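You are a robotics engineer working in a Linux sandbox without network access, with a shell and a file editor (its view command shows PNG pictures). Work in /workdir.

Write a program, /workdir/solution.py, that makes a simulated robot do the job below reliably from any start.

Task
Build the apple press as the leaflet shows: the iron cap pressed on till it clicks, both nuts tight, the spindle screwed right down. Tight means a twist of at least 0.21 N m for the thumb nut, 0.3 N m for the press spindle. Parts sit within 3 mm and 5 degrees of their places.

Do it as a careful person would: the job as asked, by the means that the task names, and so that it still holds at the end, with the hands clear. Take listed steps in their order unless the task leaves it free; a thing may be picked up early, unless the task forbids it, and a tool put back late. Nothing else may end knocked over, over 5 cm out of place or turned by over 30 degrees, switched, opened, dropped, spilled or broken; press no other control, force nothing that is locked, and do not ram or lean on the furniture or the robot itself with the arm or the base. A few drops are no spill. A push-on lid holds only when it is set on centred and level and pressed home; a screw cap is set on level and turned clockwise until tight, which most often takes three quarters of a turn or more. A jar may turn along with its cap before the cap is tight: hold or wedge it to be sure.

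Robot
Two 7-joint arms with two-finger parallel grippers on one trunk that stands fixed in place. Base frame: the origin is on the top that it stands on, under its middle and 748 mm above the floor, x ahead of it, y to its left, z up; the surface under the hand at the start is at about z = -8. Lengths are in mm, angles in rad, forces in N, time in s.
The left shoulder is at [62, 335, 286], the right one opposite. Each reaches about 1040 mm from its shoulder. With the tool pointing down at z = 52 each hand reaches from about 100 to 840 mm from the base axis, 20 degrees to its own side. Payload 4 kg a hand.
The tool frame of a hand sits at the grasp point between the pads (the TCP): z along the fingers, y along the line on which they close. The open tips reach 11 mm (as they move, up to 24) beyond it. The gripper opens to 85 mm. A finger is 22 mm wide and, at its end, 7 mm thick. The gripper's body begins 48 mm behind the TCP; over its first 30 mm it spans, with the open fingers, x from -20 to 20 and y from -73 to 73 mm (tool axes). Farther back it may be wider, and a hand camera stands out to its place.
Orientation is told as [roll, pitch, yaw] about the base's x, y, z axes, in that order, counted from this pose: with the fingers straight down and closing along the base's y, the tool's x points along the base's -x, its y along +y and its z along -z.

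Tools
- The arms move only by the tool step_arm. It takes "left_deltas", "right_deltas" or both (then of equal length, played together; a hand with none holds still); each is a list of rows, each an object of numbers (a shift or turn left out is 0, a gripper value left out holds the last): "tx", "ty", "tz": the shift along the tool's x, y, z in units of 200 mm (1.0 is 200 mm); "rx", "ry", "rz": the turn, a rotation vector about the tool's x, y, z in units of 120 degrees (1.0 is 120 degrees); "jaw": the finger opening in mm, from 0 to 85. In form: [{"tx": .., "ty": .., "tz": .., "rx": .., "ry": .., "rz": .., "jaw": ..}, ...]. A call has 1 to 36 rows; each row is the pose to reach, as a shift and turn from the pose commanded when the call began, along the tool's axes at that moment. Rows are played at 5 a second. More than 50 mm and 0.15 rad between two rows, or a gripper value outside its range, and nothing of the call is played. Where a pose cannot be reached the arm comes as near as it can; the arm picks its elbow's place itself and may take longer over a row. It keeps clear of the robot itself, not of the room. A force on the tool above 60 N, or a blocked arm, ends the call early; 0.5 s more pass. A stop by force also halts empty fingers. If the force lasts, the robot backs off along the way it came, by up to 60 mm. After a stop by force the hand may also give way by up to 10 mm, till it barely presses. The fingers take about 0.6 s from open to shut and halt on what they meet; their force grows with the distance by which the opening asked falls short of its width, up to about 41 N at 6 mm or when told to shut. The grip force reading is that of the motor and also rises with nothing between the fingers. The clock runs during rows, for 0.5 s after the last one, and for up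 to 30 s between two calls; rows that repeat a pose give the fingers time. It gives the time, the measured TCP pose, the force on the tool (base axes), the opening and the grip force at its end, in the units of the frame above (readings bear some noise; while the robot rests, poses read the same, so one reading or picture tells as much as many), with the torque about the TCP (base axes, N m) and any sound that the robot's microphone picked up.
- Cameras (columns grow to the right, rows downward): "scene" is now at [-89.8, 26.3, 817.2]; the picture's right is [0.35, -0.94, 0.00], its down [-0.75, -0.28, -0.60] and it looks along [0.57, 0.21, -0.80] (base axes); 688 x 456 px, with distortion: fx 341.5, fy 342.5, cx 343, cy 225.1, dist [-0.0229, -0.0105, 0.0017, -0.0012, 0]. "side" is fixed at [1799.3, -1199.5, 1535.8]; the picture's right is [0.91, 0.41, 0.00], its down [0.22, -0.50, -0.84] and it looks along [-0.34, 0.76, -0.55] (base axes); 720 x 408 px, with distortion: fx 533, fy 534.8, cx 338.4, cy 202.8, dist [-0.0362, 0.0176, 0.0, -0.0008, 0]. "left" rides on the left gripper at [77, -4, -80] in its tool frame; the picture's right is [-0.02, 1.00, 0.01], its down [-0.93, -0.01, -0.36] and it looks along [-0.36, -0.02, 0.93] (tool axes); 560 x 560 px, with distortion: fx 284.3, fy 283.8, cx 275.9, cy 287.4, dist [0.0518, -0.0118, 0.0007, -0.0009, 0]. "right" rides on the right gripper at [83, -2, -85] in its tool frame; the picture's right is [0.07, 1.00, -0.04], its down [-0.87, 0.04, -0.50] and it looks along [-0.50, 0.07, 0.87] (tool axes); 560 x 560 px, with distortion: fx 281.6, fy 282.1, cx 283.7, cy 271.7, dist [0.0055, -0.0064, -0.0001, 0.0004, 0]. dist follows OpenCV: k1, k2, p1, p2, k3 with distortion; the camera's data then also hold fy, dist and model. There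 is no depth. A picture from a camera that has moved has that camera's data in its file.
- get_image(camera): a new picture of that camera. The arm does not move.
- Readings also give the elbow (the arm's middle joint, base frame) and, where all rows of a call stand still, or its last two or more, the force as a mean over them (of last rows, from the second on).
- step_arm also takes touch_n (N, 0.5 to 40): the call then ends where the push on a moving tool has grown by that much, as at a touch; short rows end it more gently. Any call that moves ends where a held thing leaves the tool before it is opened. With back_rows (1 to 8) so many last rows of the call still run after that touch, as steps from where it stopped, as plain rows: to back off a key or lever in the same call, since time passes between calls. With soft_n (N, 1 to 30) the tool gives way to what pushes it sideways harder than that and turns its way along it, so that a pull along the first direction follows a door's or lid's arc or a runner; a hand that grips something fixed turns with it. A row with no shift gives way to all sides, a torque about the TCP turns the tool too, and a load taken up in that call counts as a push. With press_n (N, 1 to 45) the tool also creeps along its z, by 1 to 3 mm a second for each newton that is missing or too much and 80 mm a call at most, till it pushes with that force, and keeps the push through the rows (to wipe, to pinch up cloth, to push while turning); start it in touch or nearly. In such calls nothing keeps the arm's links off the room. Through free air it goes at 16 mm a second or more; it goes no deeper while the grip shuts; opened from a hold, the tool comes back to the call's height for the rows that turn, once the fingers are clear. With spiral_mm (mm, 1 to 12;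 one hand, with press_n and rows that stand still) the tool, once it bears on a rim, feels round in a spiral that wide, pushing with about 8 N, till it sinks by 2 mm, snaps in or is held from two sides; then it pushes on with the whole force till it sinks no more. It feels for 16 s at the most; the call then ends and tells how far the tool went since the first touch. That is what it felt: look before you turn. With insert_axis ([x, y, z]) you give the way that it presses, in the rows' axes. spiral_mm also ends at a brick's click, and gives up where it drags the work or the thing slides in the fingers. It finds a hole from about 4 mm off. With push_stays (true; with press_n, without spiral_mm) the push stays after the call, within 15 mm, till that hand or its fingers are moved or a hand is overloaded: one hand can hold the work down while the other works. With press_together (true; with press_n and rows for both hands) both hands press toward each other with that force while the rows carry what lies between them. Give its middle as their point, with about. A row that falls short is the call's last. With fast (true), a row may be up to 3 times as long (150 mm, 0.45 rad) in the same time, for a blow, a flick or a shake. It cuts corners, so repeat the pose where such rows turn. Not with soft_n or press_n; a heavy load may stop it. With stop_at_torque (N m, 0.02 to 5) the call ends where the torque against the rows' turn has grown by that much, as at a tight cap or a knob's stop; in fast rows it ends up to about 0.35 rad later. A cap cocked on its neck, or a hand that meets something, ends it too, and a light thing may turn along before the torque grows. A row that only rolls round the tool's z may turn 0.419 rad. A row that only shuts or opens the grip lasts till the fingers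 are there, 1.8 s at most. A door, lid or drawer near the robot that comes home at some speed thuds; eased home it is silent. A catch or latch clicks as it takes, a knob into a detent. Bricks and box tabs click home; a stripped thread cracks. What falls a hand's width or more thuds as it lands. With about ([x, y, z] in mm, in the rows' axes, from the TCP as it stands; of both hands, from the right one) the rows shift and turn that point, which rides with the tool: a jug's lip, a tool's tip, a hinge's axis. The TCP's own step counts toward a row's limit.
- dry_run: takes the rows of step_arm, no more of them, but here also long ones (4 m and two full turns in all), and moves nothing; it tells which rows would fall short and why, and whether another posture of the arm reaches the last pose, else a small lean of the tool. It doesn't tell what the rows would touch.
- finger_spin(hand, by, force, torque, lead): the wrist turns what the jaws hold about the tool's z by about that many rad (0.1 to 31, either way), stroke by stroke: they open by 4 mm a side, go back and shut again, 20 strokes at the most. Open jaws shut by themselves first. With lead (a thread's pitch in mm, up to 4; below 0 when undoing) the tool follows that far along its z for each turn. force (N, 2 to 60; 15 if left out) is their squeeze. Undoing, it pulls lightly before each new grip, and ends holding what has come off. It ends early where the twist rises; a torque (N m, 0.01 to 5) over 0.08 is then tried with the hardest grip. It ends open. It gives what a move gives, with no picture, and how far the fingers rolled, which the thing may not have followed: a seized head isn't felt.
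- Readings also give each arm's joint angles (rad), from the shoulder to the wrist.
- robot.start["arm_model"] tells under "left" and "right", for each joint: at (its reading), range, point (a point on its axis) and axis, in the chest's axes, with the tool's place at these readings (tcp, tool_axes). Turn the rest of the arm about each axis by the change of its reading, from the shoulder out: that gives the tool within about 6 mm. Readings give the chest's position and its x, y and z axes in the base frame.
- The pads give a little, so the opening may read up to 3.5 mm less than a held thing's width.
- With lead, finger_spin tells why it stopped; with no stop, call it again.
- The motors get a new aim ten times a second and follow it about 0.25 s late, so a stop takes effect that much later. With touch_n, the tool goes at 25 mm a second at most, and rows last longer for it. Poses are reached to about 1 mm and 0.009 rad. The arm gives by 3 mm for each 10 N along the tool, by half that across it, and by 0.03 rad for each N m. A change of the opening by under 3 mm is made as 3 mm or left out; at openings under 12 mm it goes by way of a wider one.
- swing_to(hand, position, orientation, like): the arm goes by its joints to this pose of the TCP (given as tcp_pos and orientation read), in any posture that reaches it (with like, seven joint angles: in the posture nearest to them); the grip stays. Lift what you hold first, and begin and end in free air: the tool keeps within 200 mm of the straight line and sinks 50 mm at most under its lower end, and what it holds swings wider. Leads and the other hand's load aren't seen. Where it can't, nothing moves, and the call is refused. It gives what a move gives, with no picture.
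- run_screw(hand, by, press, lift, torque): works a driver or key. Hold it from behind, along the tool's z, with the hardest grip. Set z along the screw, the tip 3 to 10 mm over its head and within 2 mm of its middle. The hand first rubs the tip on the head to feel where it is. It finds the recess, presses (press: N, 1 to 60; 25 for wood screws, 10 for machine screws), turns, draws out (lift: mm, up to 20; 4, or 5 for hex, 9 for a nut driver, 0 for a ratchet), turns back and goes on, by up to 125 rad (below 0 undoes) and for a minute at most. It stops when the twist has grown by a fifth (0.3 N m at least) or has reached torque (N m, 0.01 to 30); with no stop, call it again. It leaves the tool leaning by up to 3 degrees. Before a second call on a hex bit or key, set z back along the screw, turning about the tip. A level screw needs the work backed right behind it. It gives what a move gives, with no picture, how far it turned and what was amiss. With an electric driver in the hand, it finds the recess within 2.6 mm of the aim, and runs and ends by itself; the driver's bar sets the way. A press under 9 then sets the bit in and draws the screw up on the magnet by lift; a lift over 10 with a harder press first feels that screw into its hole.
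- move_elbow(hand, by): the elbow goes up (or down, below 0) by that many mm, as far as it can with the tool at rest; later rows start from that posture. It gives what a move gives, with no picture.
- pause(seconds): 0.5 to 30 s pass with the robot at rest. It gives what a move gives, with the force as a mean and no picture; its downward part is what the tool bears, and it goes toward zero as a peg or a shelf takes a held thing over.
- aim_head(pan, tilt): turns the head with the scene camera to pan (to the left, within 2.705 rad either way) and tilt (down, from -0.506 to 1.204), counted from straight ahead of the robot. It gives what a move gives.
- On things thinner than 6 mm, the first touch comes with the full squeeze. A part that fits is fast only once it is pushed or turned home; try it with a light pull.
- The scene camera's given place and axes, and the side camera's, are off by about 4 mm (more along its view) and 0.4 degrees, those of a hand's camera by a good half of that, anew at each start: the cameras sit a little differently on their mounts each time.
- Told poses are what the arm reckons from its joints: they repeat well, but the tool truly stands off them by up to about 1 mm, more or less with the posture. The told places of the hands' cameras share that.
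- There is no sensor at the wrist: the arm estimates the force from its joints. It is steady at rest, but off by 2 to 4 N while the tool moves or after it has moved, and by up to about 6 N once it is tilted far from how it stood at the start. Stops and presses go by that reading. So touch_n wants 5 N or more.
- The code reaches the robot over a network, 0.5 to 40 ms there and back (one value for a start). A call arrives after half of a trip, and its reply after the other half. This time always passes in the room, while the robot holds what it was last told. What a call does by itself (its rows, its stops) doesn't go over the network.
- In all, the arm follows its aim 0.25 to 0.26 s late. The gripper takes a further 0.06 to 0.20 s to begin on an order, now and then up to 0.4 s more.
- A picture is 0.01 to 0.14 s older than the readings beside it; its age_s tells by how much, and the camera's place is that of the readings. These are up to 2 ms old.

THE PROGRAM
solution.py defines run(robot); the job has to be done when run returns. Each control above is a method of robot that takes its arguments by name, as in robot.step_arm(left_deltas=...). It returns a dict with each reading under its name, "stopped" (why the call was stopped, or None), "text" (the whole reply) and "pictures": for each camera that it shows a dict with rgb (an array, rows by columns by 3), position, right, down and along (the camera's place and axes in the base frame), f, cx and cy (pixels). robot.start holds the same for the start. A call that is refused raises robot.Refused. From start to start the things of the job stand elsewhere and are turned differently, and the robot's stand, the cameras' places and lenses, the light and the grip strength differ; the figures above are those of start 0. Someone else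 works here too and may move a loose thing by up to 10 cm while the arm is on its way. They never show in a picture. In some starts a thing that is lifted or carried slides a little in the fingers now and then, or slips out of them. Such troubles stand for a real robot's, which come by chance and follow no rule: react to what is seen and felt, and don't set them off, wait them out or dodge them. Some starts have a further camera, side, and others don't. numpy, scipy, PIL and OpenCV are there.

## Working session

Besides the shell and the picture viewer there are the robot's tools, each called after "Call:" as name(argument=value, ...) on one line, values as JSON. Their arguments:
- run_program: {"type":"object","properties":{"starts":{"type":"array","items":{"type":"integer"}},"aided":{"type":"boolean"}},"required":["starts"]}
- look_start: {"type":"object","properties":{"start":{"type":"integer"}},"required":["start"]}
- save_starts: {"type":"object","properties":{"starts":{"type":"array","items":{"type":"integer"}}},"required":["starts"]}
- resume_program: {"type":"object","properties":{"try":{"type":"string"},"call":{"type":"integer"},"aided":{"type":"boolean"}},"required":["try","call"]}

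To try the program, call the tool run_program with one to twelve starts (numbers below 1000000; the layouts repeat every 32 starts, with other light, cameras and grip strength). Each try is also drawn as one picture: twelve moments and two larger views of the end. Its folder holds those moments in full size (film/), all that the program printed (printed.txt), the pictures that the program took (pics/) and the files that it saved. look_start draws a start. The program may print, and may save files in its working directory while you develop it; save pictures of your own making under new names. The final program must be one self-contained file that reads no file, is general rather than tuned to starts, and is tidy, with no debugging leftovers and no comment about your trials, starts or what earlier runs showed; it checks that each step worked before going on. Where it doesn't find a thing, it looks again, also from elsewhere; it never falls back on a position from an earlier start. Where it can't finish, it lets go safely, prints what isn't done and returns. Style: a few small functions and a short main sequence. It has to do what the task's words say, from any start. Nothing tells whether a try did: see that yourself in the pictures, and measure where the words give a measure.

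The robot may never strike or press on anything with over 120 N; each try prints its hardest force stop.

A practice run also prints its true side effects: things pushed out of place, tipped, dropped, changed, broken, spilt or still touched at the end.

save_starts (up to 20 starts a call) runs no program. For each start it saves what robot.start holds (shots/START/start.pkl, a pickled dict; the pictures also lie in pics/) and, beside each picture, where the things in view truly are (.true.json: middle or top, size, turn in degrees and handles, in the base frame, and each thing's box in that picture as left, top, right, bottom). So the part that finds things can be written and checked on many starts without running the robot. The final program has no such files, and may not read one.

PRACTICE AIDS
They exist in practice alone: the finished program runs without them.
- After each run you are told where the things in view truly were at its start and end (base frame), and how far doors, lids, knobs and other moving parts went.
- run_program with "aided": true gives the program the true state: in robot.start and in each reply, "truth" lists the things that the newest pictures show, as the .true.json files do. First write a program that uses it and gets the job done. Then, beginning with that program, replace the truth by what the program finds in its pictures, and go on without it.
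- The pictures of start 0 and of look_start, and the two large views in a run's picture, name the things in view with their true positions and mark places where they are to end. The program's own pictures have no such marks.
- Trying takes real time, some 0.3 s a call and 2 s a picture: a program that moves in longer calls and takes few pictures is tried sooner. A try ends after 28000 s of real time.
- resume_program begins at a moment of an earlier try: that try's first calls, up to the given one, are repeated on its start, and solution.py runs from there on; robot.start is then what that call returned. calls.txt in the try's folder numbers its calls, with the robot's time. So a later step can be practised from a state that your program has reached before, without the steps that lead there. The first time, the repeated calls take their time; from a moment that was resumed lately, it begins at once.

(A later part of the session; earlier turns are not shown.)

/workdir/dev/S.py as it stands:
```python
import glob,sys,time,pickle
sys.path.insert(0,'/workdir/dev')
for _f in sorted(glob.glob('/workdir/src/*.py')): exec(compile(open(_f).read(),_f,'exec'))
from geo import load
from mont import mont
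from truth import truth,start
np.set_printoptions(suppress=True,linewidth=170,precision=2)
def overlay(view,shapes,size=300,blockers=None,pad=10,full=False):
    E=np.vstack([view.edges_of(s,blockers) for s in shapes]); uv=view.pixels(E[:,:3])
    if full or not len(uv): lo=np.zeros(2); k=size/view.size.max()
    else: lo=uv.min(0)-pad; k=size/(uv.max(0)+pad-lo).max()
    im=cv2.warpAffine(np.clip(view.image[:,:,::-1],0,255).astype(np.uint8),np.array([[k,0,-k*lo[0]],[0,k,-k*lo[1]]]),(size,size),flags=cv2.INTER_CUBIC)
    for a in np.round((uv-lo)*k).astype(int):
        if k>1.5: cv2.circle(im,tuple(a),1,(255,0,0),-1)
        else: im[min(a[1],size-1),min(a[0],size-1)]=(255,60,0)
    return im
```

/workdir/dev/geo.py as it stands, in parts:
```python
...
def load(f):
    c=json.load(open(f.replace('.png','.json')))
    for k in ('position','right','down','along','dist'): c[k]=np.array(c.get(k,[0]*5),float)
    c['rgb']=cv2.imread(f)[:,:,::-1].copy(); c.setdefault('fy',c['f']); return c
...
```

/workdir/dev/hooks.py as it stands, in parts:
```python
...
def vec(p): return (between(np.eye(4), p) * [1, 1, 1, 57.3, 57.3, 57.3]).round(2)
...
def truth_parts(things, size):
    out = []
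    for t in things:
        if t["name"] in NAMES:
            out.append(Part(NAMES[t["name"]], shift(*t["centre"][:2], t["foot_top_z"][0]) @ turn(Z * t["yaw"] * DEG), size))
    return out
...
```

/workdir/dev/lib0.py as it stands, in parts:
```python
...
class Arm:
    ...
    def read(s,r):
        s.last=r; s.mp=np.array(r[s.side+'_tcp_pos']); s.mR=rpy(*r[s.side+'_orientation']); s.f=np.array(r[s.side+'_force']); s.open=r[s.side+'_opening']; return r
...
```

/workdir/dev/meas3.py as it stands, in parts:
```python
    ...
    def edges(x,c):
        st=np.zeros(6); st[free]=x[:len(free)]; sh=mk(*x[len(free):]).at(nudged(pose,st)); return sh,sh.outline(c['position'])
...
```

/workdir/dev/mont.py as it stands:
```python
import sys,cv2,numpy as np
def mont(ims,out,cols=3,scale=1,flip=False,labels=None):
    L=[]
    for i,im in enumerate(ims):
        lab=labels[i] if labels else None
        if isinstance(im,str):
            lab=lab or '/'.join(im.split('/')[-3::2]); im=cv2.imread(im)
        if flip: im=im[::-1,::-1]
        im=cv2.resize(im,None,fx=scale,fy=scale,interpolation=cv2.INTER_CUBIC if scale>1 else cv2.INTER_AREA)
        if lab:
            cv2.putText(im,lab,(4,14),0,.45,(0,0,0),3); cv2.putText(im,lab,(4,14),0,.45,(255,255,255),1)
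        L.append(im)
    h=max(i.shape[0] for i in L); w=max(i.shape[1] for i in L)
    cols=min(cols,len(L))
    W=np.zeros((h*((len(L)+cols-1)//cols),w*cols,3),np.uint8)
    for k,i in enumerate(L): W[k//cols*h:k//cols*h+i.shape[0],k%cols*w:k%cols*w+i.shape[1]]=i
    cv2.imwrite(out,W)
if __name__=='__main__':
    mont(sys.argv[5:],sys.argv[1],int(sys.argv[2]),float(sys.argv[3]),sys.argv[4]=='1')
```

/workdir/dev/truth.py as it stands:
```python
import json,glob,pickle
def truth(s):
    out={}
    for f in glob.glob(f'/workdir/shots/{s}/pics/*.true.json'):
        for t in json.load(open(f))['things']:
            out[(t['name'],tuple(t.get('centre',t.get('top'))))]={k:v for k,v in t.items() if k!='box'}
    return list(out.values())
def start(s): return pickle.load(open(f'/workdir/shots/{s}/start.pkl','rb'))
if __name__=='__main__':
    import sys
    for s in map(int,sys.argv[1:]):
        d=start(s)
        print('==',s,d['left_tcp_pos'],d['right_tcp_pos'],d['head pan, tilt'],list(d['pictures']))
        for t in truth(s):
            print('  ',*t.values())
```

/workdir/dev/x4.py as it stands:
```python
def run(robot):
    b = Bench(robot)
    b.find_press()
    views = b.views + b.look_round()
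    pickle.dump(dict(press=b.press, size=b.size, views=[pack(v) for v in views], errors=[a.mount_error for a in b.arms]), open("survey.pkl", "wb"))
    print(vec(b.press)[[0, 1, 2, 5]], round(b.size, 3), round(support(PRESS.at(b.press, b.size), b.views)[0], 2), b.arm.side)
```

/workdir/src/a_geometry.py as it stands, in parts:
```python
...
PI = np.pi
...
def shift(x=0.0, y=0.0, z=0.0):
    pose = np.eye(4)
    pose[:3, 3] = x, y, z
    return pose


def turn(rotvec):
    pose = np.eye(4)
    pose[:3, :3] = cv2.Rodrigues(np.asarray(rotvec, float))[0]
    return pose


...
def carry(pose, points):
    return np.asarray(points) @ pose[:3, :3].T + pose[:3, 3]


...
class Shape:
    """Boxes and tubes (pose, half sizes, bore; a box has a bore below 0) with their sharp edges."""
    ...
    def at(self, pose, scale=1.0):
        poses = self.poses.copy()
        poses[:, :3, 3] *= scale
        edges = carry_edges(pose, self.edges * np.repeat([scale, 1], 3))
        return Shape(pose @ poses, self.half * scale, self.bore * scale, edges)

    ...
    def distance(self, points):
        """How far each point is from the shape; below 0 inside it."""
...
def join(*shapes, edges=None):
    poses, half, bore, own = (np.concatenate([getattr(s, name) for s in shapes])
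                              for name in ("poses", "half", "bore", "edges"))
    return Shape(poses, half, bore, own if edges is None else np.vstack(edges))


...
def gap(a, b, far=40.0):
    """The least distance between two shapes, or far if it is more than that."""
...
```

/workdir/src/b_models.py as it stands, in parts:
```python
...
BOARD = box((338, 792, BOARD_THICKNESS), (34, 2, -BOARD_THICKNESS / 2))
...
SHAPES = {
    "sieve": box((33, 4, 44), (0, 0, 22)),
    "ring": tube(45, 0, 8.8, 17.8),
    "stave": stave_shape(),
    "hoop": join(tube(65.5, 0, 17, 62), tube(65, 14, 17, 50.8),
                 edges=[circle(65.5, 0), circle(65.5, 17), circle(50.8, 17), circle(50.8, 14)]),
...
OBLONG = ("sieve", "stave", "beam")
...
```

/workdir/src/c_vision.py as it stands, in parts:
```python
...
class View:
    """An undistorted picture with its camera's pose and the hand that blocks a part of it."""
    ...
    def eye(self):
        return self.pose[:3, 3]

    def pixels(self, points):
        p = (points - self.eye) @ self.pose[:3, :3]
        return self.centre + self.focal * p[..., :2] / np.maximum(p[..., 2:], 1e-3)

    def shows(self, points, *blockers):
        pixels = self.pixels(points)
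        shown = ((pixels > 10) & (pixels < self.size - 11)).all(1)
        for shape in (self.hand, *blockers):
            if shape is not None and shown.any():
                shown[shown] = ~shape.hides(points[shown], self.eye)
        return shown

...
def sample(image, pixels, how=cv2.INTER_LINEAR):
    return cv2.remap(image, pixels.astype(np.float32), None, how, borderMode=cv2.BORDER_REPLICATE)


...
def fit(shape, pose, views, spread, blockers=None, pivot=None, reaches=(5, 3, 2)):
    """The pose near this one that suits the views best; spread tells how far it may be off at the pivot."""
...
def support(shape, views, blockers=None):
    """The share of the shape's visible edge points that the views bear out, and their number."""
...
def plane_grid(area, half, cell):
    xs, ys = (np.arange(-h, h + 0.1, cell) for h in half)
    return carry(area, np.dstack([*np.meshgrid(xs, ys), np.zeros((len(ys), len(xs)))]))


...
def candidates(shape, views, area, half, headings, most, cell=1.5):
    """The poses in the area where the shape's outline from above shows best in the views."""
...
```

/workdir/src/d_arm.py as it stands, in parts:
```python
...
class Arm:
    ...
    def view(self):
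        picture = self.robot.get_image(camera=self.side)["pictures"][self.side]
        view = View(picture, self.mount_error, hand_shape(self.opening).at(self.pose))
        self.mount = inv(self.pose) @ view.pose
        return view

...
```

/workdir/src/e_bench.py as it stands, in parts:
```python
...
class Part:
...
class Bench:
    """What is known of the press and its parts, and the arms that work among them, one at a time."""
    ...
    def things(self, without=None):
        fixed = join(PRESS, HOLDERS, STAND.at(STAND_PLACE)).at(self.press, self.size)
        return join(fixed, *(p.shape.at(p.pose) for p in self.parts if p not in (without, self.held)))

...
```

```bash
cd /workdir && cat >> dev/S.py <<'E'
exec(open('/workdir/dev/hooks.py').read())
def unpack(d):
    v=View(d['picture']); v.pose=d['pose']; v.hand=d['hand'] and Shape(**d['hand']); return v
class FakeRobot:
    def __init__(s,n): s.start=start(n%32)
def bench_of(run):
    n=int(run.rstrip('/').split('start')[-1]); d=pickle.load(open(f'/workdir/runs/{run}/survey.pkl','rb'))
    b=Bench(FakeRobot(n)); b.press,b.size,b.views=d['press'],d['size'],[unpack(v) for v in d['views']]; b.n=n
    return b
E
cd dev; cat > t9.py <<'E'
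from S import *
ims=[]
for r in sys.argv[1:]:
    b=bench_of(r)
    ims+=[overlay(v,[b.things(),BOARD.at(b.press,b.size)],500,full=True) for v in b.views[7:]]
mont(ims,'../view/a.png',3)
E
python3 t9.py 010_start2
```

```text
(no output)
```

View /workdir/view/a.png

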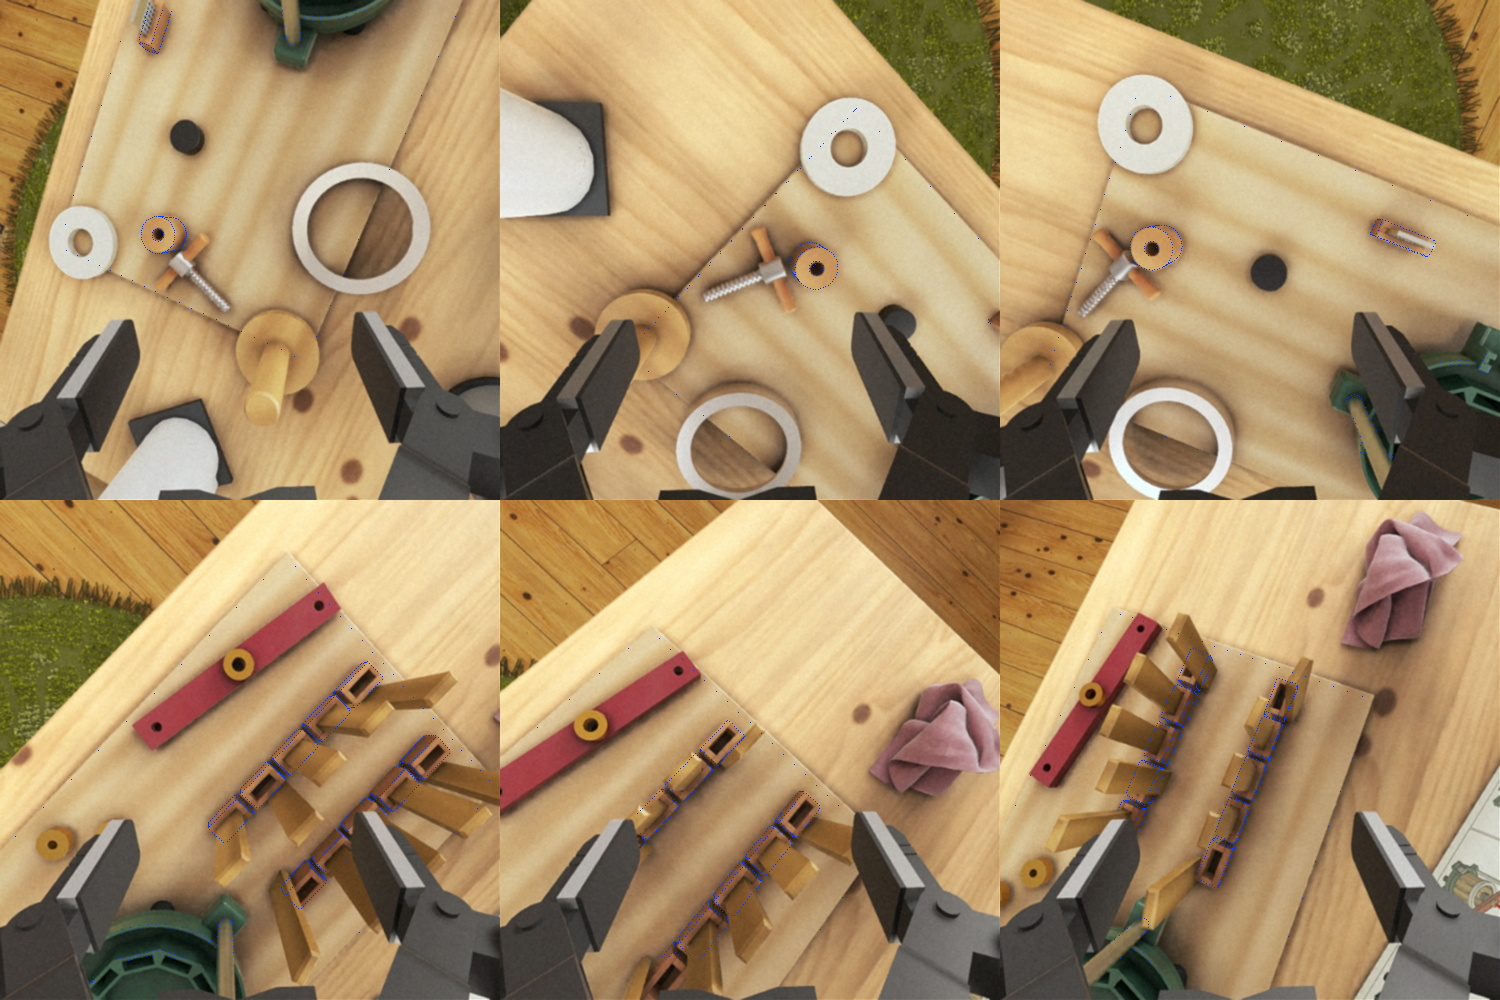

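```bash
cd /workdir && cat > src/e2_search.py <<'E'


# ---------------------------------------------------------------- finding the loose parts

def resting(shape, rotvec):
    """The pose of the shape when it is turned so and lies on the plane z = 0 with its middle over the origin."""
    points = carry(turn(rotvec), shape.edges[:, :3])
    return shift(*-(points.min(0) + points.max(0))[:2] / 2, -points[:, 2].min()) @ turn(rotvec)


def best_views(views, point, count=5):
    showing = [view for view in views if view.shows(point[None])[0]]
    return sorted(showing, key=lambda view: norm(view.eye - point))[:count]


def colour_of(shape, views, blockers):
    """The middle colour of the shape's upper faces."""
    points = shape.edges[:, :3]
    points = np.vstack([points + step for step in (2.5 * X, -2.5 * X, 2.5 * Y, -2.5 * Y)])
    points = points[(shape.distance(points - Z) < -0.8) & (shape.distance(points + Z) > 0.5)]
    seen = [points[view.shows(points, shape, blockers)] for view in views]
    colours = [sample(view.image, view.pixels(p)[None])[0] for view, p in zip(views, seen) if len(p)]
    return np.median(np.vstack(colours), 0) if colours else np.zeros(3)


def sightings(bench, kind, rotvec, most):
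    shape, things = SHAPES[kind].at(np.eye(4), bench.size), bench.things()
    rest = resting(shape, rotvec)
    reach = norm(shape.at(rest).edges[:, :2], axis=1).max()
    sweep = 2 * PI if any(rotvec) else PI if kind in (*OBLONG, "spindle") else 0.01
    found = []
    for spot in candidates(shape.at(rest), bench.views, bench.spot(34), (260, 520), np.arange(0, sweep, 2.5 / reach), most):
        views = best_views(bench.views, spot[:3, 3])
        if gap(shape.at(spot @ rest), join(things, edges=[things.edges]), 1) > -13:
            pose = fit(shape, spot @ rest, views, (3, 3, 3, 0.08, 0.08, 0.1), things, spot, (6, 4, 2))
            found.append((support(shape.at(pose), views, things)[0], pose, colour_of(shape.at(pose), views, things)))
    return found
E
mv src/e_bench.py src/e1_bench.py; cd dev; cat > t10.py <<'E'
from S import *
for r in sys.argv[1:]:
    b=bench_of(r); T=truth_parts(truth(b.n%32),b.size); print('=====',r)
    for kind,rv,n in (('hoop',0*X,1),('beam',0*X,1),('ring',0*X,1),('plunger',0*X,1),('stave',0*X,10),('spindle',X*1.49,1),('cap',0*X,1),('nut',0*X,2),('sieve',0*X,1)):
        t=time.process_time(); f=sightings(b,kind,rv,2*n+6); out=[]
        for sc,p,c in f:
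            d=min([norm((q.pose-p)[:2,3]) for q in T if q.kind==kind] or [999])
            out.append(f"{sc:.2f}"+(f"*{d:.1f}" if d<15 else ""))
        f.sort(key=lambda a:-a[0]); k=0
        for sc,p,c in f:
            if k<n and all(norm((q.pose-p)[:3,3])>15 for q in b.parts): b.parts.append(Part(kind,p,b.size)); k+=1
        print(kind,round(time.process_time()-t,1),*out,f[0][2].round(),vec(inv(b.press)@f[0][1]))
E
python3 t10.py 010_start0 010_start2 010_start13
```

```text
===== 010_start0
hoop 1.3 0.76*0.4 0.28 0.00 0.00 0.22 0.21 0.15 0.22 [174. 159. 136.] [-37.29 201.6   -0.25  -0.05   0.16   0.  ]
beam 6.2 0.52*0.4 0.23 0.20 0.18 0.23*11.5 0.28 0.17 0.32 [168.  90.  53.] [ 111.08 -382.32   -0.53   -0.01    0.13   92.93]
ring 1.2 0.81*0.1 0.25 0.19 0.27 0.20 0.21 0.00 0.36 [255. 254. 249.] [117.63 205.02   0.13  -0.27   0.12   0.  ]
plunger 1.9 0.23 0.44 0.64*0.6 0.17 0.09 0.15 0.10 0.13 [229. 179.  90.] [-123.64  377.28   -0.77    0.12    0.06   -0.  ]
stave 1.7 0.64*0.6 0.67*0.5 0.64*0.7 0.67*0.3 0.68*0.4 0.69*0.2 0.65*0.8 0.69*0.7 0.66*0.6 0.68*0.3 0.26 0.31 0.19 0.21 0.17 0.25 0.15 0.25 0.23 0.27 0.26 0.24 0.21 0.11 0.33 0.17 [200. 138.  88.] [ -38.53 -344.72   -0.23   -0.18   -0.07   89.81]
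spindle 7.7 0.30 0.15 0.25 0.16 0.28 0.15 0.16 0.17 [181. 159. 117.] [  9.92 412.23   1.19  69.49  61.21  63.45]
cap 0.9 0.78*0.8 0.40 0.80 0.33 0.00 0.47 0.27 0.25 [187. 161. 118.] [117.17 204.92  -5.68  -0.45   2.16  -0.03]
nut 1.0 0.68 0.73 0.32 0.47 0.00 0.25 0.23 0.43 0.48 0.37 [155. 105.  33.] [ 140.98 -117.43   -0.16   -1.78    0.5    -0.01]
sieve 1.2 0.36 0.35 0.39 0.45 0.37 0.37 0.45 0.35 [ 85. 101.  70.] [-80.33  -3.47   0.57  -0.1   -1.58  91.55]
===== 010_start2
hoop 1.0 0.82*1.2 0.00 0.25*14.8 0.00 0.00 0.00 0.24 0.25 [207. 197. 183.] [-122.    230.86   -0.31   -0.08    0.02    0.01]
beam 7.5 0.78*0.1 0.22 0.22 0.28 0.22 0.24 0.20 0.29 [162.  69.  62.] [ 153.74 -270.07    0.27   -0.1    -0.17   80.97]
ring 1.0 0.84*0.3 0.51 0.22 0.21 0.30 0.20 0.22 0.21 [222. 220. 207.] [160.21 359.91  -0.54  -0.35  -0.13  -0.  ]
plunger 1.5 0.66*0.4 0.44 0.25 0.11 0.19 0.20 0.20 0.21 [197. 156.  98.] [-96.74 379.04  -0.42   0.28   0.14  -0.01]
stave 1.5 0.65*0.7 0.59*0.3 0.68*0.3 0.59*1.0 0.59*0.4 0.64*1.1 0.59*0.7 0.67*0.5 0.61*1.1 0.29*7.2 0.35 0.16 0.65*0.9 0.17 0.15 0.20 0.20 0.16 0.17 0.20 0.18 0.20 0.20 0.16 0.18 0.21 [183. 143.  81.] [ -21.48 -145.9     0.18   -0.09   -0.    105.3 ]
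spindle 12.9 0.48 0.24 0.24 0.21 0.23 0.22 0.22 0.21 [176. 153. 130.] [-29.69 360.62   6.37  71.69  53.72  47.01]
cap 0.9 0.78*1.0 0.35 0.38 0.26 0.87 0.32 0.31 0.39 [158. 134. 103.] [159.94 359.65  -6.03  -0.84   0.75  -0.02]
nut 1.0 0.63 0.65 0.49 0.32 0.55 0.52 0.28 0.52 0.32 0.25 [164. 123.  54.] [129.17 -80.17   0.27   0.25   1.18  -0.01]
sieve 1.2 0.47 0.62*3.2 0.40 0.34 0.47 0.39 0.45 0.44 [205. 199. 182.] [153.   107.45   0.03  -3.08   0.96  90.24]
===== 010_start13
hoop 1.1 0.74*1.0 0.29*14.3 0.26*14.9 0.19 0.00 0.00 0.00 0.29 [160. 160. 149.] [-37.95 189.92  -0.19  -0.14   0.39   0.05]
beam 7.5 0.62*0.6 0.25 0.18 0.17 0.21 0.14 0.18 0.22 [150.  69.  49.] [ 124.93 -332.13   -0.44   -0.8    -0.61   90.78]
ring 1.0 0.80*1.1 0.23 0.29 0.14 0.12 0.17 0.17 0.15 [195. 203. 196.] [ 87.22 205.78   0.1   -0.18   0.31   0.01]
plunger 1.5 0.47 0.17 0.21 0.11 0.09 0.43*7.4 0.12 0.09 [191. 187. 174.] [ 87.24 205.83  -6.81   0.1    0.08   0.02]
stave 1.6 0.58*0.7 0.51*0.6 0.49*0.7 0.57*1.2 0.54*0.8 0.50*0.8 0.55*0.5 0.18 0.55*1.1 0.61*0.6 0.15 0.51*0.4 0.17 0.15 0.16 0.10 0.18 0.20 0.11 0.15 0.14 0.20 0.16 0.14 0.17 0.15 [163. 104.  56.] [ -57.43 -342.02    0.11    0.06    0.08   76.61]
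spindle 13.3 0.29 0.14 0.16 0.14 0.13 0.18 0.11 0.15 [165. 147.  94.] [-14.6  431.34   4.55  76.63  54.42  61.83]
cap 0.8 0.70*1.3 0.83 0.30 0.29 0.31 0.31 0.34 0.32 [135. 122.  88.] [ 86.94 205.67  -5.57  -0.35   1.23  -0.01]
nut 1.0 0.63 0.68 0.31 0.46 0.42 0.20 0.32 0.52 0.23 0.20 [139.  87.  17.] [161.09 -79.68  -0.65   0.93  -0.92  -0.  ]
sieve 1.1 0.40 0.36 0.32 0.32 0.35 0.40 0.35 0.30 [62. 87. 66.] [-78.19   3.45   0.34  -3.61   0.17  90.01]
```

Call:
run_program(starts=[1,5,6,7,14,16,21,23,28,29], aided=true)

```text
start 1: the program crashed; ended at 14 s after 10 calls; force stops 0; side effects: none; picture: runs/011_start1/film.png
truly, at the start (base frame, mm): oak stave middle [530.0, -80.0, 65.0], turned -90.0 degrees; oak stave middle [510.0, -49.0, 65.0], turned -90.0 degrees; oak stave middle [490.0, 1.0, 65.0], turned -100.0 degrees; oak stave middle [484.0, 46.0, 65.0], turned -89.0 degrees; oak stave middle [510.0, 86.0, 65.0], turned -90.0 degrees; oak stave middle [407.0, -94.0, 65.0], turned 92.0 degrees; oak stave middle [386.0, -38.0, 65.0], turned -91.0 degrees; oak stave middle [427.0, 10.0, 65.0], turned -91.0 degrees; oak stave middle [408.0, 41.0, 65.0], turned -90.0 degrees; oak stave middle [425.0, 93.0, 65.0], turned 84.0 degrees; drain ring middle [614.0, 593.0, 13.0], turned 115.0 degrees; spout sieve middle [619.0, 353.0, 30.0], turned -94.0 degrees; basket hoop middle [390.0, 442.0, 17.0], turned 36.0 degrees; wooden plunger middle [364.0, 596.0, 66.0], turned -49.0 degrees; cross beam middle [606.0, 8.0, 20.0], turned 85.0 degrees; iron cap middle [591.0, 488.0, 16.0], turned -147.0 degrees
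truly, at the end (base frame, mm): oak stave middle [530.0, -80.0, 65.0], turned -90.0 degrees; oak stave middle [510.0, -49.0, 65.0], turned -90.0 degrees; oak stave middle [490.0, 1.0, 65.0], turned -100.0 degrees; oak stave middle [484.0, 46.0, 65.0], turned -89.0 degrees; oak stave middle [510.0, 86.0, 65.0], turned -90.0 degrees; oak stave middle [407.0, -94.0, 65.0], turned 92.0 degrees; oak stave middle [386.0, -38.0, 65.0], turned -91.0 degrees; oak stave middle [427.0, 10.0, 65.0], turned -91.0 degrees; oak stave middle [408.0, 41.0, 65.0], turned -90.0 degrees; oak stave middle [425.0, 93.0, 65.0], turned 84.0 degrees; drain ring middle [614.0, 593.0, 13.0], turned 115.0 degrees; spout sieve middle [619.0, 353.0, 30.0], turned -94.0 degrees; basket hoop middle [390.0, 442.0, 17.0], turned 36.0 degrees; wooden plunger middle [364.0, 596.0, 66.0], turned -49.0 degrees; cross beam middle [606.0, 8.0, 20.0], turned 85.0 degrees; iron cap middle [591.0, 488.0, 16.0], turned -147.0 degrees
travel off [ 21.9  -38.52 -16.01   0.06   0.1   -0.87] None ['left hand out of reach, approached as far as the arm can: row 10 (row 10: joint 6, 7 at its end (1 is at the shoulder); short by 5.0 mm and 0.087 rad)']
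travel off [ 22.2  -37.02 -16.01   0.06   0.1   -0.87] None ['left hand out of reach, approached as far as the arm can: row 1 (row 1: joint 6, 7 at its end (1 is at the shoulder); short by 6.0 mm and 0.122 rad)']
travel off [ 22.2  -37.12 -14.91   0.06   0.1   -0.87] None ['left hand out of reach, approached as far as the arm can: row 1 (row 1: joint 6, 7 at its end (1 is at the shoulder); short by 6.0 mm and 0.122 rad)']
Traceback (most recent call last):
  File "solution.py", line 896, in run
    b.find_press()
    ~~~~~~~~~~~~^^
  File "solution.py", line 751, in find_press
    views = [self.look(spot, spot + offset) for offset in ((60, 60, 340), (-60, 60, 340))]
             ~~~~~~~~~^^^^^^^^^^^^^^^^^^^^^
  File "solution.py", line 738, in look
    self.travel(pose)
    ~~~~~~~~~~~^^^^^^
  File "solution.py", line 702, in travel
    raise Failed("the arm did not get there")
<run_path>.Failed: the arm did not get there

start 5: the program ran to its end; ended at 62 s after 30 calls; force stops 0; side effects: none; picture: runs/011_start5/film.png
truly, at the start (base frame, mm): oak stave middle [732.0, -265.0, 58.0], turned -56.0 degrees; oak stave middle [720.0, -222.0, 58.0], turned -50.0 degrees; oak stave middle [692.0, -189.0, 58.0], turned -50.0 degrees; oak stave middle [664.0, -156.0, 58.0], turned -50.0 degrees; oak stave middle [621.0, -142.0, 58.0], turned -43.0 degrees; oak stave middle [684.0, -291.0, 58.0], turned -37.0 degrees; oak stave middle [640.0, -306.0, 58.0], turned 134.0 degrees; oak stave middle [597.0, -263.0, 58.0], turned -65.0 degrees; oak stave middle [572.0, -227.0, 58.0], turned -55.0 degrees; oak stave middle [562.0, -187.0, 58.0], turned -50.0 degrees; drain ring middle [419.0, 205.0, 9.0], turned 20.0 degrees; spout sieve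 middle [523.0, 113.0, 25.0], turned -63.0 degrees; basket hoop middle [287.0, 81.0, 12.0], turned -94.0 degrees; wooden plunger middle [181.0, 216.0, 56.0], turned -20.0 degrees; cross beam middle [820.0, -222.0, 15.0], turned 121.0 degrees; iron cap middle [439.0, 281.0, 11.0], turned -81.0 degrees
truly, at the end (base frame, mm): oak stave middle [732.0, -265.0, 58.0], turned -56.0 degrees; oak stave middle [720.0, -222.0, 58.0], turned -50.0 degrees; oak stave middle [692.0, -189.0, 58.0], turned -50.0 degrees; oak stave middle [664.0, -156.0, 58.0], turned -50.0 degrees; oak stave middle [621.0, -142.0, 58.0], turned -43.0 degrees; oak stave middle [684.0, -291.0, 58.0], turned -37.0 degrees; oak stave middle [640.0, -306.0, 58.0], turned 134.0 degrees; oak stave middle [597.0, -263.0, 58.0], turned -65.0 degrees; oak stave middle [572.0, -227.0, 58.0], turned -55.0 degrees; oak stave middle [562.0, -187.0, 58.0], turned -50.0 degrees; drain ring middle [419.0, 205.0, 9.0], turned 20.0 degrees; spout sieve middle [523.0, 113.0, 25.0], turned -63.0 degrees; basket hoop middle [287.0, 81.0, 12.0], turned -94.0 degrees; wooden plunger middle [181.0, 216.0, 56.0], turned -20.0 degrees; cross beam middle [820.0, -222.0, 15.0], turned 121.0 degrees; iron cap middle [439.0, 281.0, 11.0], turned -81.0 degrees
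[486.7  -42.03   4.31  40.44] 0.932 0.85 left

start 6: the program ran to its end; ended at 64 s after 31 calls; force stops 0; side effects: none; picture: runs/011_start6/film.png
truly, at the start (base frame, mm): oak stave middle [590.0, -253.0, 62.0], turned -86.0 degrees; oak stave middle [569.0, -212.0, 62.0], turned -80.0 degrees; oak stave middle [588.0, -165.0, 62.0], turned -89.0 degrees; oak stave middle [567.0, -109.0, 62.0], turned -75.0 degrees; oak stave middle [587.0, -77.0, 62.0], turned -89.0 degrees; oak stave middle [489.0, -255.0, 62.0], turned -89.0 degrees; oak stave middle [488.0, -211.0, 62.0], turned -89.0 degrees; oak stave middle [488.0, -167.0, 62.0], turned -89.0 degrees; oak stave middle [504.0, -123.0, 62.0], turned 89.0 degrees; oak stave middle [508.0, -63.0, 62.0], turned -76.0 degrees; drain ring middle [640.0, 271.0, 11.0], turned -21.0 degrees; spout sieve middle [656.0, 189.0, 28.0], turned -92.0 degrees; basket hoop middle [386.0, 281.0, 15.0], turned -13.0 degrees; wooden plunger middle [425.0, 455.0, 63.0], turned 132.0 degrees; cross beam middle [665.0, -229.0, 18.0], turned -86.0 degrees; iron cap middle [705.0, 311.0, 14.0], turned -131.0 degrees
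truly, at the end (base frame, mm): oak stave middle [590.0, -253.0, 62.0], turned -86.0 degrees; oak stave middle [569.0, -212.0, 62.0], turned -80.0 degrees; oak stave middle [588.0, -165.0, 62.0], turned -89.0 degrees; oak stave middle [567.0, -109.0, 62.0], turned -75.0 degrees; oak stave middle [587.0, -77.0, 62.0], turned -89.0 degrees; oak stave middle [489.0, -255.0, 62.0], turned -89.0 degrees; oak stave middle [488.0, -211.0, 62.0], turned -89.0 degrees; oak stave middle [488.0, -167.0, 62.0], turned -89.0 degrees; oak stave middle [504.0, -123.0, 62.0], turned 89.0 degrees; oak stave middle [508.0, -63.0, 62.0], turned -76.0 degrees; drain ring middle [640.0, 271.0, 11.0], turned -21.0 degrees; spout sieve middle [656.0, 189.0, 28.0], turned -92.0 degrees; basket hoop middle [386.0, 281.0, 15.0], turned -13.0 degrees; wooden plunger middle [425.0, 455.0, 63.0], turned 132.0 degrees; cross beam middle [665.0, -229.0, 18.0], turned -86.0 degrees; iron cap middle [705.0, 311.0, 14.0], turned -131.0 degrees
[521.03  85.6    6.01   0.93] 0.958 0.8 left

start 7: the program ran to its end; ended at 63 s after 33 calls; force stops 0; side effects: none; picture: runs/011_start7/film.png
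truly, at the start (base frame, mm): oak stave middle [564.0, -105.0, 61.0], turned -86.0 degrees; oak stave middle [561.0, -60.0, 61.0], turned 92.0 degrees; oak stave middle [558.0, -15.0, 61.0], turned -86.0 degrees; oak stave middle [529.0, 17.0, 61.0], turned -106.0 degrees; oak stave middle [552.0, 75.0, 61.0], turned -86.0 degrees; oak stave middle [445.0, -108.0, 61.0], turned -84.0 degrees; oak stave middle [434.0, -54.0, 61.0], turned -82.0 degrees; oak stave middle [480.0, -5.0, 61.0], turned -84.0 degrees; oak stave middle [453.0, 23.0, 61.0], turned -86.0 degrees; oak stave middle [450.0, 68.0, 61.0], turned -86.0 degrees; drain ring middle [634.0, 456.0, 10.0], turned 158.0 degrees; spout sieve middle [638.0, 363.0, 27.0], turned -92.0 degrees; basket hoop middle [298.0, 490.0, 10.0], turned -4.0 degrees; wooden plunger middle [396.0, 668.0, 56.0], turned 75.0 degrees; cross beam middle [644.0, -26.0, 16.0], turned -99.0 degrees; iron cap middle [579.0, 610.0, 13.0], turned 0.0 degrees
truly, at the end (base frame, mm): oak stave middle [564.0, -105.0, 61.0], turned -86.0 degrees; oak stave middle [561.0, -60.0, 61.0], turned 92.0 degrees; oak stave middle [558.0, -15.0, 61.0], turned -86.0 degrees; oak stave middle [529.0, 17.0, 61.0], turned -106.0 degrees; oak stave middle [552.0, 75.0, 61.0], turned -86.0 degrees; oak stave middle [445.0, -108.0, 61.0], turned -84.0 degrees; oak stave middle [434.0, -54.0, 61.0], turned -82.0 degrees; oak stave middle [480.0, -5.0, 61.0], turned -84.0 degrees; oak stave middle [453.0, 23.0, 61.0], turned -86.0 degrees; oak stave middle [450.0, 68.0, 61.0], turned -86.0 degrees; drain ring middle [634.0, 456.0, 10.0], turned 158.0 degrees; spout sieve middle [638.0, 363.0, 27.0], turned -92.0 degrees; basket hoop middle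 [298.0, 490.0, 10.0], turned -4.0 degrees; wooden plunger middle [396.0, 668.0, 56.0], turned 75.0 degrees; cross beam middle [644.0, -26.0, 16.0], turned -99.0 degrees; iron cap middle [579.0, 610.0, 13.0], turned 0.0 degrees
[477.78 236.35   5.3    3.68] 0.976 0.76 left

start 14: the program ran to its end; ended at 56 s after 31 calls; force stops 0; side effects: none; picture: runs/011_start14/film.png
truly, at the start (base frame, mm): oak stave middle [574.0, -36.0, 58.0], turned -88.0 degrees; oak stave middle [566.0, 22.0, 58.0], turned -81.0 degrees; oak stave middle [592.0, 59.0, 58.0], turned 94.0 degrees; oak stave middle [588.0, 101.0, 58.0], turned -85.0 degrees; oak stave middle [584.0, 144.0, 58.0], turned -85.0 degrees; oak stave middle [502.0, -35.0, 58.0], turned -85.0 degrees; oak stave middle [518.0, 19.0, 58.0], turned -96.0 degrees; oak stave middle [494.0, 50.0, 58.0], turned -85.0 degrees; oak stave middle [491.0, 93.0, 58.0], turned -85.0 degrees; oak stave middle [504.0, 145.0, 58.0], turned -80.0 degrees; drain ring middle [589.0, 514.0, 8.0], turned 102.0 degrees; spout sieve middle [622.0, 417.0, 25.0], turned -75.0 degrees; basket hoop middle [448.0, 502.0, 12.0], turned -78.0 degrees; wooden plunger middle [380.0, 692.0, 54.0], turned -18.0 degrees; cross beam middle [655.0, 46.0, 15.0], turned -96.0 degrees; iron cap middle [655.0, 617.0, 11.0], turned -37.0 degrees
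truly, at the end (base frame, mm): oak stave middle [574.0, -36.0, 58.0], turned -88.0 degrees; oak stave middle [566.0, 22.0, 58.0], turned -81.0 degrees; oak stave middle [592.0, 59.0, 58.0], turned 94.0 degrees; oak stave middle [588.0, 101.0, 58.0], turned -85.0 degrees; oak stave middle [584.0, 144.0, 58.0], turned -85.0 degrees; oak stave middle [502.0, -35.0, 58.0], turned -85.0 degrees; oak stave middle [518.0, 19.0, 58.0], turned -96.0 degrees; oak stave middle [494.0, 50.0, 58.0], turned -85.0 degrees; oak stave middle [491.0, 93.0, 58.0], turned -85.0 degrees; oak stave middle [504.0, 145.0, 58.0], turned -80.0 degrees; drain ring middle [589.0, 514.0, 8.0], turned 102.0 degrees; spout sieve middle [622.0, 417.0, 25.0], turned -75.0 degrees; basket hoop middle [448.0, 502.0, 12.0], turned -78.0 degrees; wooden plunger middle [380.0, 692.0, 54.0], turned -18.0 degrees; cross beam middle [655.0, 46.0, 15.0], turned -96.0 degrees; iron cap middle [655.0, 617.0, 11.0], turned -37.0 degrees
[510.17 297.29   4.36   4.98] 0.928 0.79 left

start 16: the program ran to its end; ended at 68 s after 32 calls; force stops 0; side effects: none; picture: runs/011_start16/film.png
truly, at the start (base frame, mm): oak stave middle [554.0, -227.0, 60.0], turned -92.0 degrees; oak stave middle [537.0, -186.0, 60.0], turned -97.0 degrees; oak stave middle [532.0, -140.0, 60.0], turned -95.0 degrees; oak stave middle [534.0, -94.0, 60.0], turned -97.0 degrees; oak stave middle [539.0, -46.0, 60.0], turned -101.0 degrees; oak stave middle [455.0, -224.0, 60.0], turned -92.0 degrees; oak stave middle [429.0, -182.0, 60.0], turned -73.0 degrees; oak stave middle [458.0, -137.0, 60.0], turned -92.0 degrees; oak stave middle [440.0, -92.0, 60.0], turned -75.0 degrees; oak stave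 middle [436.0, -47.0, 60.0], turned -80.0 degrees; drain ring middle [666.0, 488.0, 8.0], turned 147.0 degrees; spout sieve middle [633.0, 201.0, 27.0], turned -101.0 degrees; basket hoop middle [417.0, 277.0, 14.0], turned 52.0 degrees; wooden plunger middle [364.0, 472.0, 57.0], turned 2.0 degrees; cross beam middle [653.0, -132.0, 16.0], turned 89.0 degrees; iron cap middle [696.0, 284.0, 13.0], turned -161.0 degrees
truly, at the end (base frame, mm): oak stave middle [554.0, -227.0, 60.0], turned -92.0 degrees; oak stave middle [537.0, -186.0, 60.0], turned -97.0 degrees; oak stave middle [532.0, -140.0, 60.0], turned -95.0 degrees; oak stave middle [534.0, -94.0, 60.0], turned -97.0 degrees; oak stave middle [539.0, -46.0, 60.0], turned -101.0 degrees; oak stave middle [455.0, -224.0, 60.0], turned -92.0 degrees; oak stave middle [429.0, -182.0, 60.0], turned -73.0 degrees; oak stave middle [458.0, -137.0, 60.0], turned -92.0 degrees; oak stave middle [440.0, -92.0, 60.0], turned -75.0 degrees; oak stave middle [436.0, -47.0, 60.0], turned -80.0 degrees; drain ring middle [666.0, 488.0, 8.0], turned 147.0 degrees; spout sieve middle [633.0, 201.0, 27.0], turned -101.0 degrees; basket hoop middle [417.0, 277.0, 14.0], turned 52.0 degrees; wooden plunger middle [364.0, 472.0, 57.0], turned 2.0 degrees; cross beam middle [653.0, -132.0, 16.0], turned 89.0 degrees; iron cap middle [696.0, 284.0, 13.0], turned -161.0 degrees
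[502.6  108.66   6.56  -1.72] 0.94 0.84 left

start 21: the program ran to its end; ended at 55 s after 31 calls; force stops 0; side effects: none; picture: runs/011_start21/film.png
truly, at the start (base frame, mm): oak stave middle [530.0, -61.0, 68.0], turned -99.0 degrees; oak stave middle [524.0, -21.0, 68.0], turned -97.0 degrees; oak stave middle [541.0, 31.0, 68.0], turned -85.0 degrees; oak stave middle [518.0, 77.0, 68.0], turned -77.0 degrees; oak stave middle [532.0, 122.0, 68.0], turned -85.0 degrees; oak stave middle [420.0, -73.0, 68.0], turned -101.0 degrees; oak stave middle [441.0, -24.0, 68.0], turned -85.0 degrees; oak stave middle [437.0, 21.0, 68.0], turned -85.0 degrees; oak stave middle [433.0, 67.0, 68.0], turned -85.0 degrees; oak stave middle [429.0, 112.0, 68.0], turned -85.0 degrees; drain ring middle [582.0, 593.0, 15.0], turned -121.0 degrees; spout sieve middle [585.0, 405.0, 32.0], turned 84.0 degrees; basket hoop middle [378.0, 459.0, 19.0], turned -1.0 degrees; wooden plunger middle [283.0, 655.0, 69.0], turned -53.0 degrees; cross beam middle [659.0, -29.0, 22.0], turned -142.0 degrees; iron cap middle [630.0, 491.0, 18.0], turned -136.0 degrees
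truly, at the end (base frame, mm): oak stave middle [530.0, -61.0, 68.0], turned -99.0 degrees; oak stave middle [524.0, -21.0, 68.0], turned -97.0 degrees; oak stave middle [541.0, 31.0, 68.0], turned -85.0 degrees; oak stave middle [518.0, 77.0, 68.0], turned -77.0 degrees; oak stave middle [532.0, 122.0, 68.0], turned -85.0 degrees; oak stave middle [420.0, -73.0, 68.0], turned -101.0 degrees; oak stave middle [441.0, -24.0, 68.0], turned -85.0 degrees; oak stave middle [437.0, 21.0, 68.0], turned -85.0 degrees; oak stave middle [433.0, 67.0, 68.0], turned -85.0 degrees; oak stave middle [429.0, 112.0, 68.0], turned -85.0 degrees; drain ring middle [582.0, 593.0, 15.0], turned -121.0 degrees; spout sieve middle [585.0, 405.0, 32.0], turned 84.0 degrees; basket hoop middle [378.0, 459.0, 19.0], turned -1.0 degrees; wooden plunger middle [283.0, 655.0, 69.0], turned -53.0 degrees; cross beam middle [659.0, -29.0, 22.0], turned -142.0 degrees; iron cap middle [630.0, 491.0, 18.0], turned -136.0 degrees
[451.93 285.18  10.83   5.45] 0.993 0.83 left

start 23: the program ran to its end; ended at 60 s after 31 calls; force stops 0; side effects: none; picture: runs/011_start23/film.png
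truly, at the start (base frame, mm): oak stave middle [820.0, -221.0, 57.0], turned 140.0 degrees; oak stave middle [797.0, -177.0, 57.0], turned -45.0 degrees; oak stave middle [738.0, -168.0, 57.0], turned -33.0 degrees; oak stave middle [706.0, -141.0, 57.0], turned -37.0 degrees; oak stave middle [691.0, -100.0, 57.0], turned -43.0 degrees; oak stave middle [731.0, -305.0, 57.0], turned -34.0 degrees; oak stave middle [724.0, -240.0, 57.0], turned -57.0 degrees; oak stave middle [668.0, -250.0, 57.0], turned 154.0 degrees; oak stave middle [633.0, -218.0, 57.0], turned -44.0 degrees; oak stave middle [627.0, -154.0, 57.0], turned -52.0 degrees; drain ring middle [461.0, 239.0, 6.0], turned 162.0 degrees; spout sieve middle [544.0, 142.0, 23.0], turned 135.0 degrees; basket hoop middle [361.0, 76.0, 10.0], turned -168.0 degrees; wooden plunger middle [194.0, 226.0, 52.0], turned 0.0 degrees; cross beam middle [899.0, -187.0, 12.0], turned -32.0 degrees; iron cap middle [337.0, 294.0, 9.0], turned 177.0 degrees
truly, at the end (base frame, mm): oak stave middle [820.0, -221.0, 57.0], turned 140.0 degrees; oak stave middle [797.0, -177.0, 57.0], turned -45.0 degrees; oak stave middle [738.0, -168.0, 57.0], turned -33.0 degrees; oak stave middle [706.0, -141.0, 57.0], turned -37.0 degrees; oak stave middle [691.0, -100.0, 57.0], turned -43.0 degrees; oak stave middle [731.0, -305.0, 57.0], turned -34.0 degrees; oak stave middle [724.0, -240.0, 57.0], turned -57.0 degrees; oak stave middle [668.0, -250.0, 57.0], turned 154.0 degrees; oak stave middle [633.0, -218.0, 57.0], turned -44.0 degrees; oak stave middle [627.0, -154.0, 57.0], turned -52.0 degrees; drain ring middle [461.0, 239.0, 6.0], turned 162.0 degrees; spout sieve middle [544.0, 142.0, 23.0], turned 135.0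 degrees; basket hoop middle [361.0, 76.0, 10.0], turned -168.0 degrees; wooden plunger middle [194.0, 226.0, 52.0], turned 0.0 degrees; cross beam middle [899.0, -187.0, 12.0], turned -32.0 degrees; iron cap middle [337.0, 294.0, 9.0], turned 177.0 degrees
[528.3  -32.97   5.34  46.88] 0.961 0.81 left

start 28: the program ran to its end; ended at 59 s after 31 calls; force stops 0; side effects: none; picture: runs/011_start28/film.png
truly, at the start (base frame, mm): oak stave middle [555.0, -131.0, 64.0], turned -105.0 degrees; oak stave middle [576.0, -98.0, 64.0], turned -89.0 degrees; oak stave middle [577.0, -52.0, 64.0], turned -92.0 degrees; oak stave middle [578.0, -6.0, 64.0], turned -92.0 degrees; oak stave middle [580.0, 39.0, 64.0], turned -92.0 degrees; oak stave middle [470.0, -140.0, 64.0], turned -92.0 degrees; oak stave middle [471.0, -94.0, 64.0], turned -92.0 degrees; oak stave middle [445.0, -56.0, 64.0], turned -104.0 degrees; oak stave middle [455.0, -11.0, 64.0], turned -90.0 degrees; oak stave middle [475.0, 43.0, 64.0], turned -92.0 degrees; drain ring middle [628.0, 383.0, 11.0], turned 7.0 degrees; spout sieve middle [682.0, 320.0, 28.0], turned -92.0 degrees; basket hoop middle [475.0, 438.0, 15.0], turned 30.0 degrees; wooden plunger middle [376.0, 546.0, 61.0], turned 20.0 degrees; cross beam middle [669.0, -67.0, 17.0], turned -103.0 degrees; iron cap middle [686.0, 516.0, 14.0], turned 145.0 degrees
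truly, at the end (base frame, mm): oak stave middle [555.0, -131.0, 64.0], turned -105.0 degrees; oak stave middle [576.0, -98.0, 64.0], turned -89.0 degrees; oak stave middle [577.0, -52.0, 64.0], turned -92.0 degrees; oak stave middle [578.0, -6.0, 64.0], turned -92.0 degrees; oak stave middle [580.0, 39.0, 64.0], turned -92.0 degrees; oak stave middle [470.0, -140.0, 64.0], turned -92.0 degrees; oak stave middle [471.0, -94.0, 64.0], turned -92.0 degrees; oak stave middle [445.0, -56.0, 64.0], turned -104.0 degrees; oak stave middle [455.0, -11.0, 64.0], turned -90.0 degrees; oak stave middle [475.0, 43.0, 64.0], turned -92.0 degrees; drain ring middle [628.0, 383.0, 11.0], turned 7.0 degrees; spout sieve middle [682.0, 320.0, 28.0], turned -92.0 degrees; basket hoop middle [475.0, 438.0, 15.0], turned 30.0 degrees; wooden plunger middle [376.0, 546.0, 61.0], turned 20.0 degrees; cross beam middle [669.0, -67.0, 17.0], turned -103.0 degrees; iron cap middle [686.0, 516.0, 14.0], turned 145.0 degrees
[519.72 211.32   6.08  -1.63] 0.993 0.85 left

start 29: the program ran to its end; ended at 61 s after 32 calls; force stops 0; side effects: none; picture: runs/011_start29/film.png
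truly, at the start (base frame, mm): oak stave middle [770.0, -252.0, 66.0], turned -50.0 degrees; oak stave middle [745.0, -192.0, 66.0], turned -61.0 degrees; oak stave middle [711.0, -182.0, 66.0], turned -50.0 degrees; oak stave middle [671.0, -170.0, 66.0], turned -49.0 degrees; oak stave middle [639.0, -132.0, 66.0], turned -45.0 degrees; oak stave middle [667.0, -331.0, 66.0], turned -51.0 degrees; oak stave middle [660.0, -284.0, 66.0], turned 132.0 degrees; oak stave middle [630.0, -249.0, 66.0], turned -50.0 degrees; oak stave middle [583.0, -226.0, 66.0], turned -59.0 degrees; oak stave middle [554.0, -192.0, 66.0], turned -66.0 degrees; drain ring middle [473.0, 262.0, 13.0], turned 159.0 degrees; spout sieve middle [524.0, 161.0, 31.0], turned -66.0 degrees; basket hoop middle [329.0, 102.0, 17.0], turned -40.0 degrees; wooden plunger middle [176.0, 274.0, 62.0], turned -167.0 degrees; cross beam middle [799.0, -178.0, 20.0], turned 126.0 degrees; iron cap middle [422.0, 337.0, 16.0], turned -151.0 degrees
truly, at the end (base frame, mm): oak stave middle [770.0, -252.0, 66.0], turned -50.0 degrees; oak stave middle [745.0, -192.0, 66.0], turned -61.0 degrees; oak stave middle [711.0, -182.0, 66.0], turned -50.0 degrees; oak stave middle [671.0, -170.0, 66.0], turned -49.0 degrees; oak stave middle [639.0, -132.0, 66.0], turned -45.0 degrees; oak stave middle [667.0, -331.0, 66.0], turned -51.0 degrees; oak stave middle [660.0, -284.0, 66.0], turned 132.0 degrees; oak stave middle [630.0, -249.0, 66.0], turned -50.0 degrees; oak stave middle [583.0, -226.0, 66.0], turned -59.0 degrees; oak stave middle [554.0, -192.0, 66.0], turned -66.0 degrees; drain ring middle [473.0, 262.0, 13.0], turned 159.0 degrees; spout sieve middle [524.0, 161.0, 31.0], turned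 -66.0 degrees; basket hoop middle [329.0, 102.0, 17.0], turned -40.0 degrees; wooden plunger middle [176.0, 274.0, 62.0], turned -167.0 degrees; cross beam middle [799.0, -178.0, 20.0], turned 126.0 degrees; iron cap middle [422.0, 337.0, 16.0], turned -151.0 degrees
[492.55 -22.58   7.79  40.03] 0.999 0.73 left
```

```bash
cd /workdir/dev && cat > t11.py <<'E'
from S import *
import os
ims=[];lab=[]
for r in sorted(glob.glob('../runs/01[01]_*')):
    b=bench_of(os.path.basename(r)); v=b.views[8]
    g=plane_grid(b.spot(20,350,10)@turn(Z*-PI/2)@turn(X*PI),(140,190),0.9)
    ims.append(sample(v.image,v.pixels(g),cv2.INTER_CUBIC).clip(0,255).astype(np.uint8)[:,:,::-1].copy()); lab.append(str(b.n))
mont(ims,'../view/a.png',5,1,labels=lab)
E
python3 t11.py
```

```text
Traceback (most recent call last):
  File "/workdir/dev/t11.py", line 5, in <module>
    b=bench_of(os.path.basename(r)); v=b.views[8]
  File "/workdir/dev/S.py", line 23, in bench_of
    n=int(run.rstrip('/').split('start')[-1]); d=pickle.load(open(f'/workdir/runs/{run}/survey.pkl','rb'))
                                                             ~~~~^^^^^^^^^^^^^^^^^^^^^^^^^^^^^^^^^^^^^^^^
FileNotFoundError: [Errno 2] No such file or directory: '/workdir/runs/011_start1/survey.pkl'
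```

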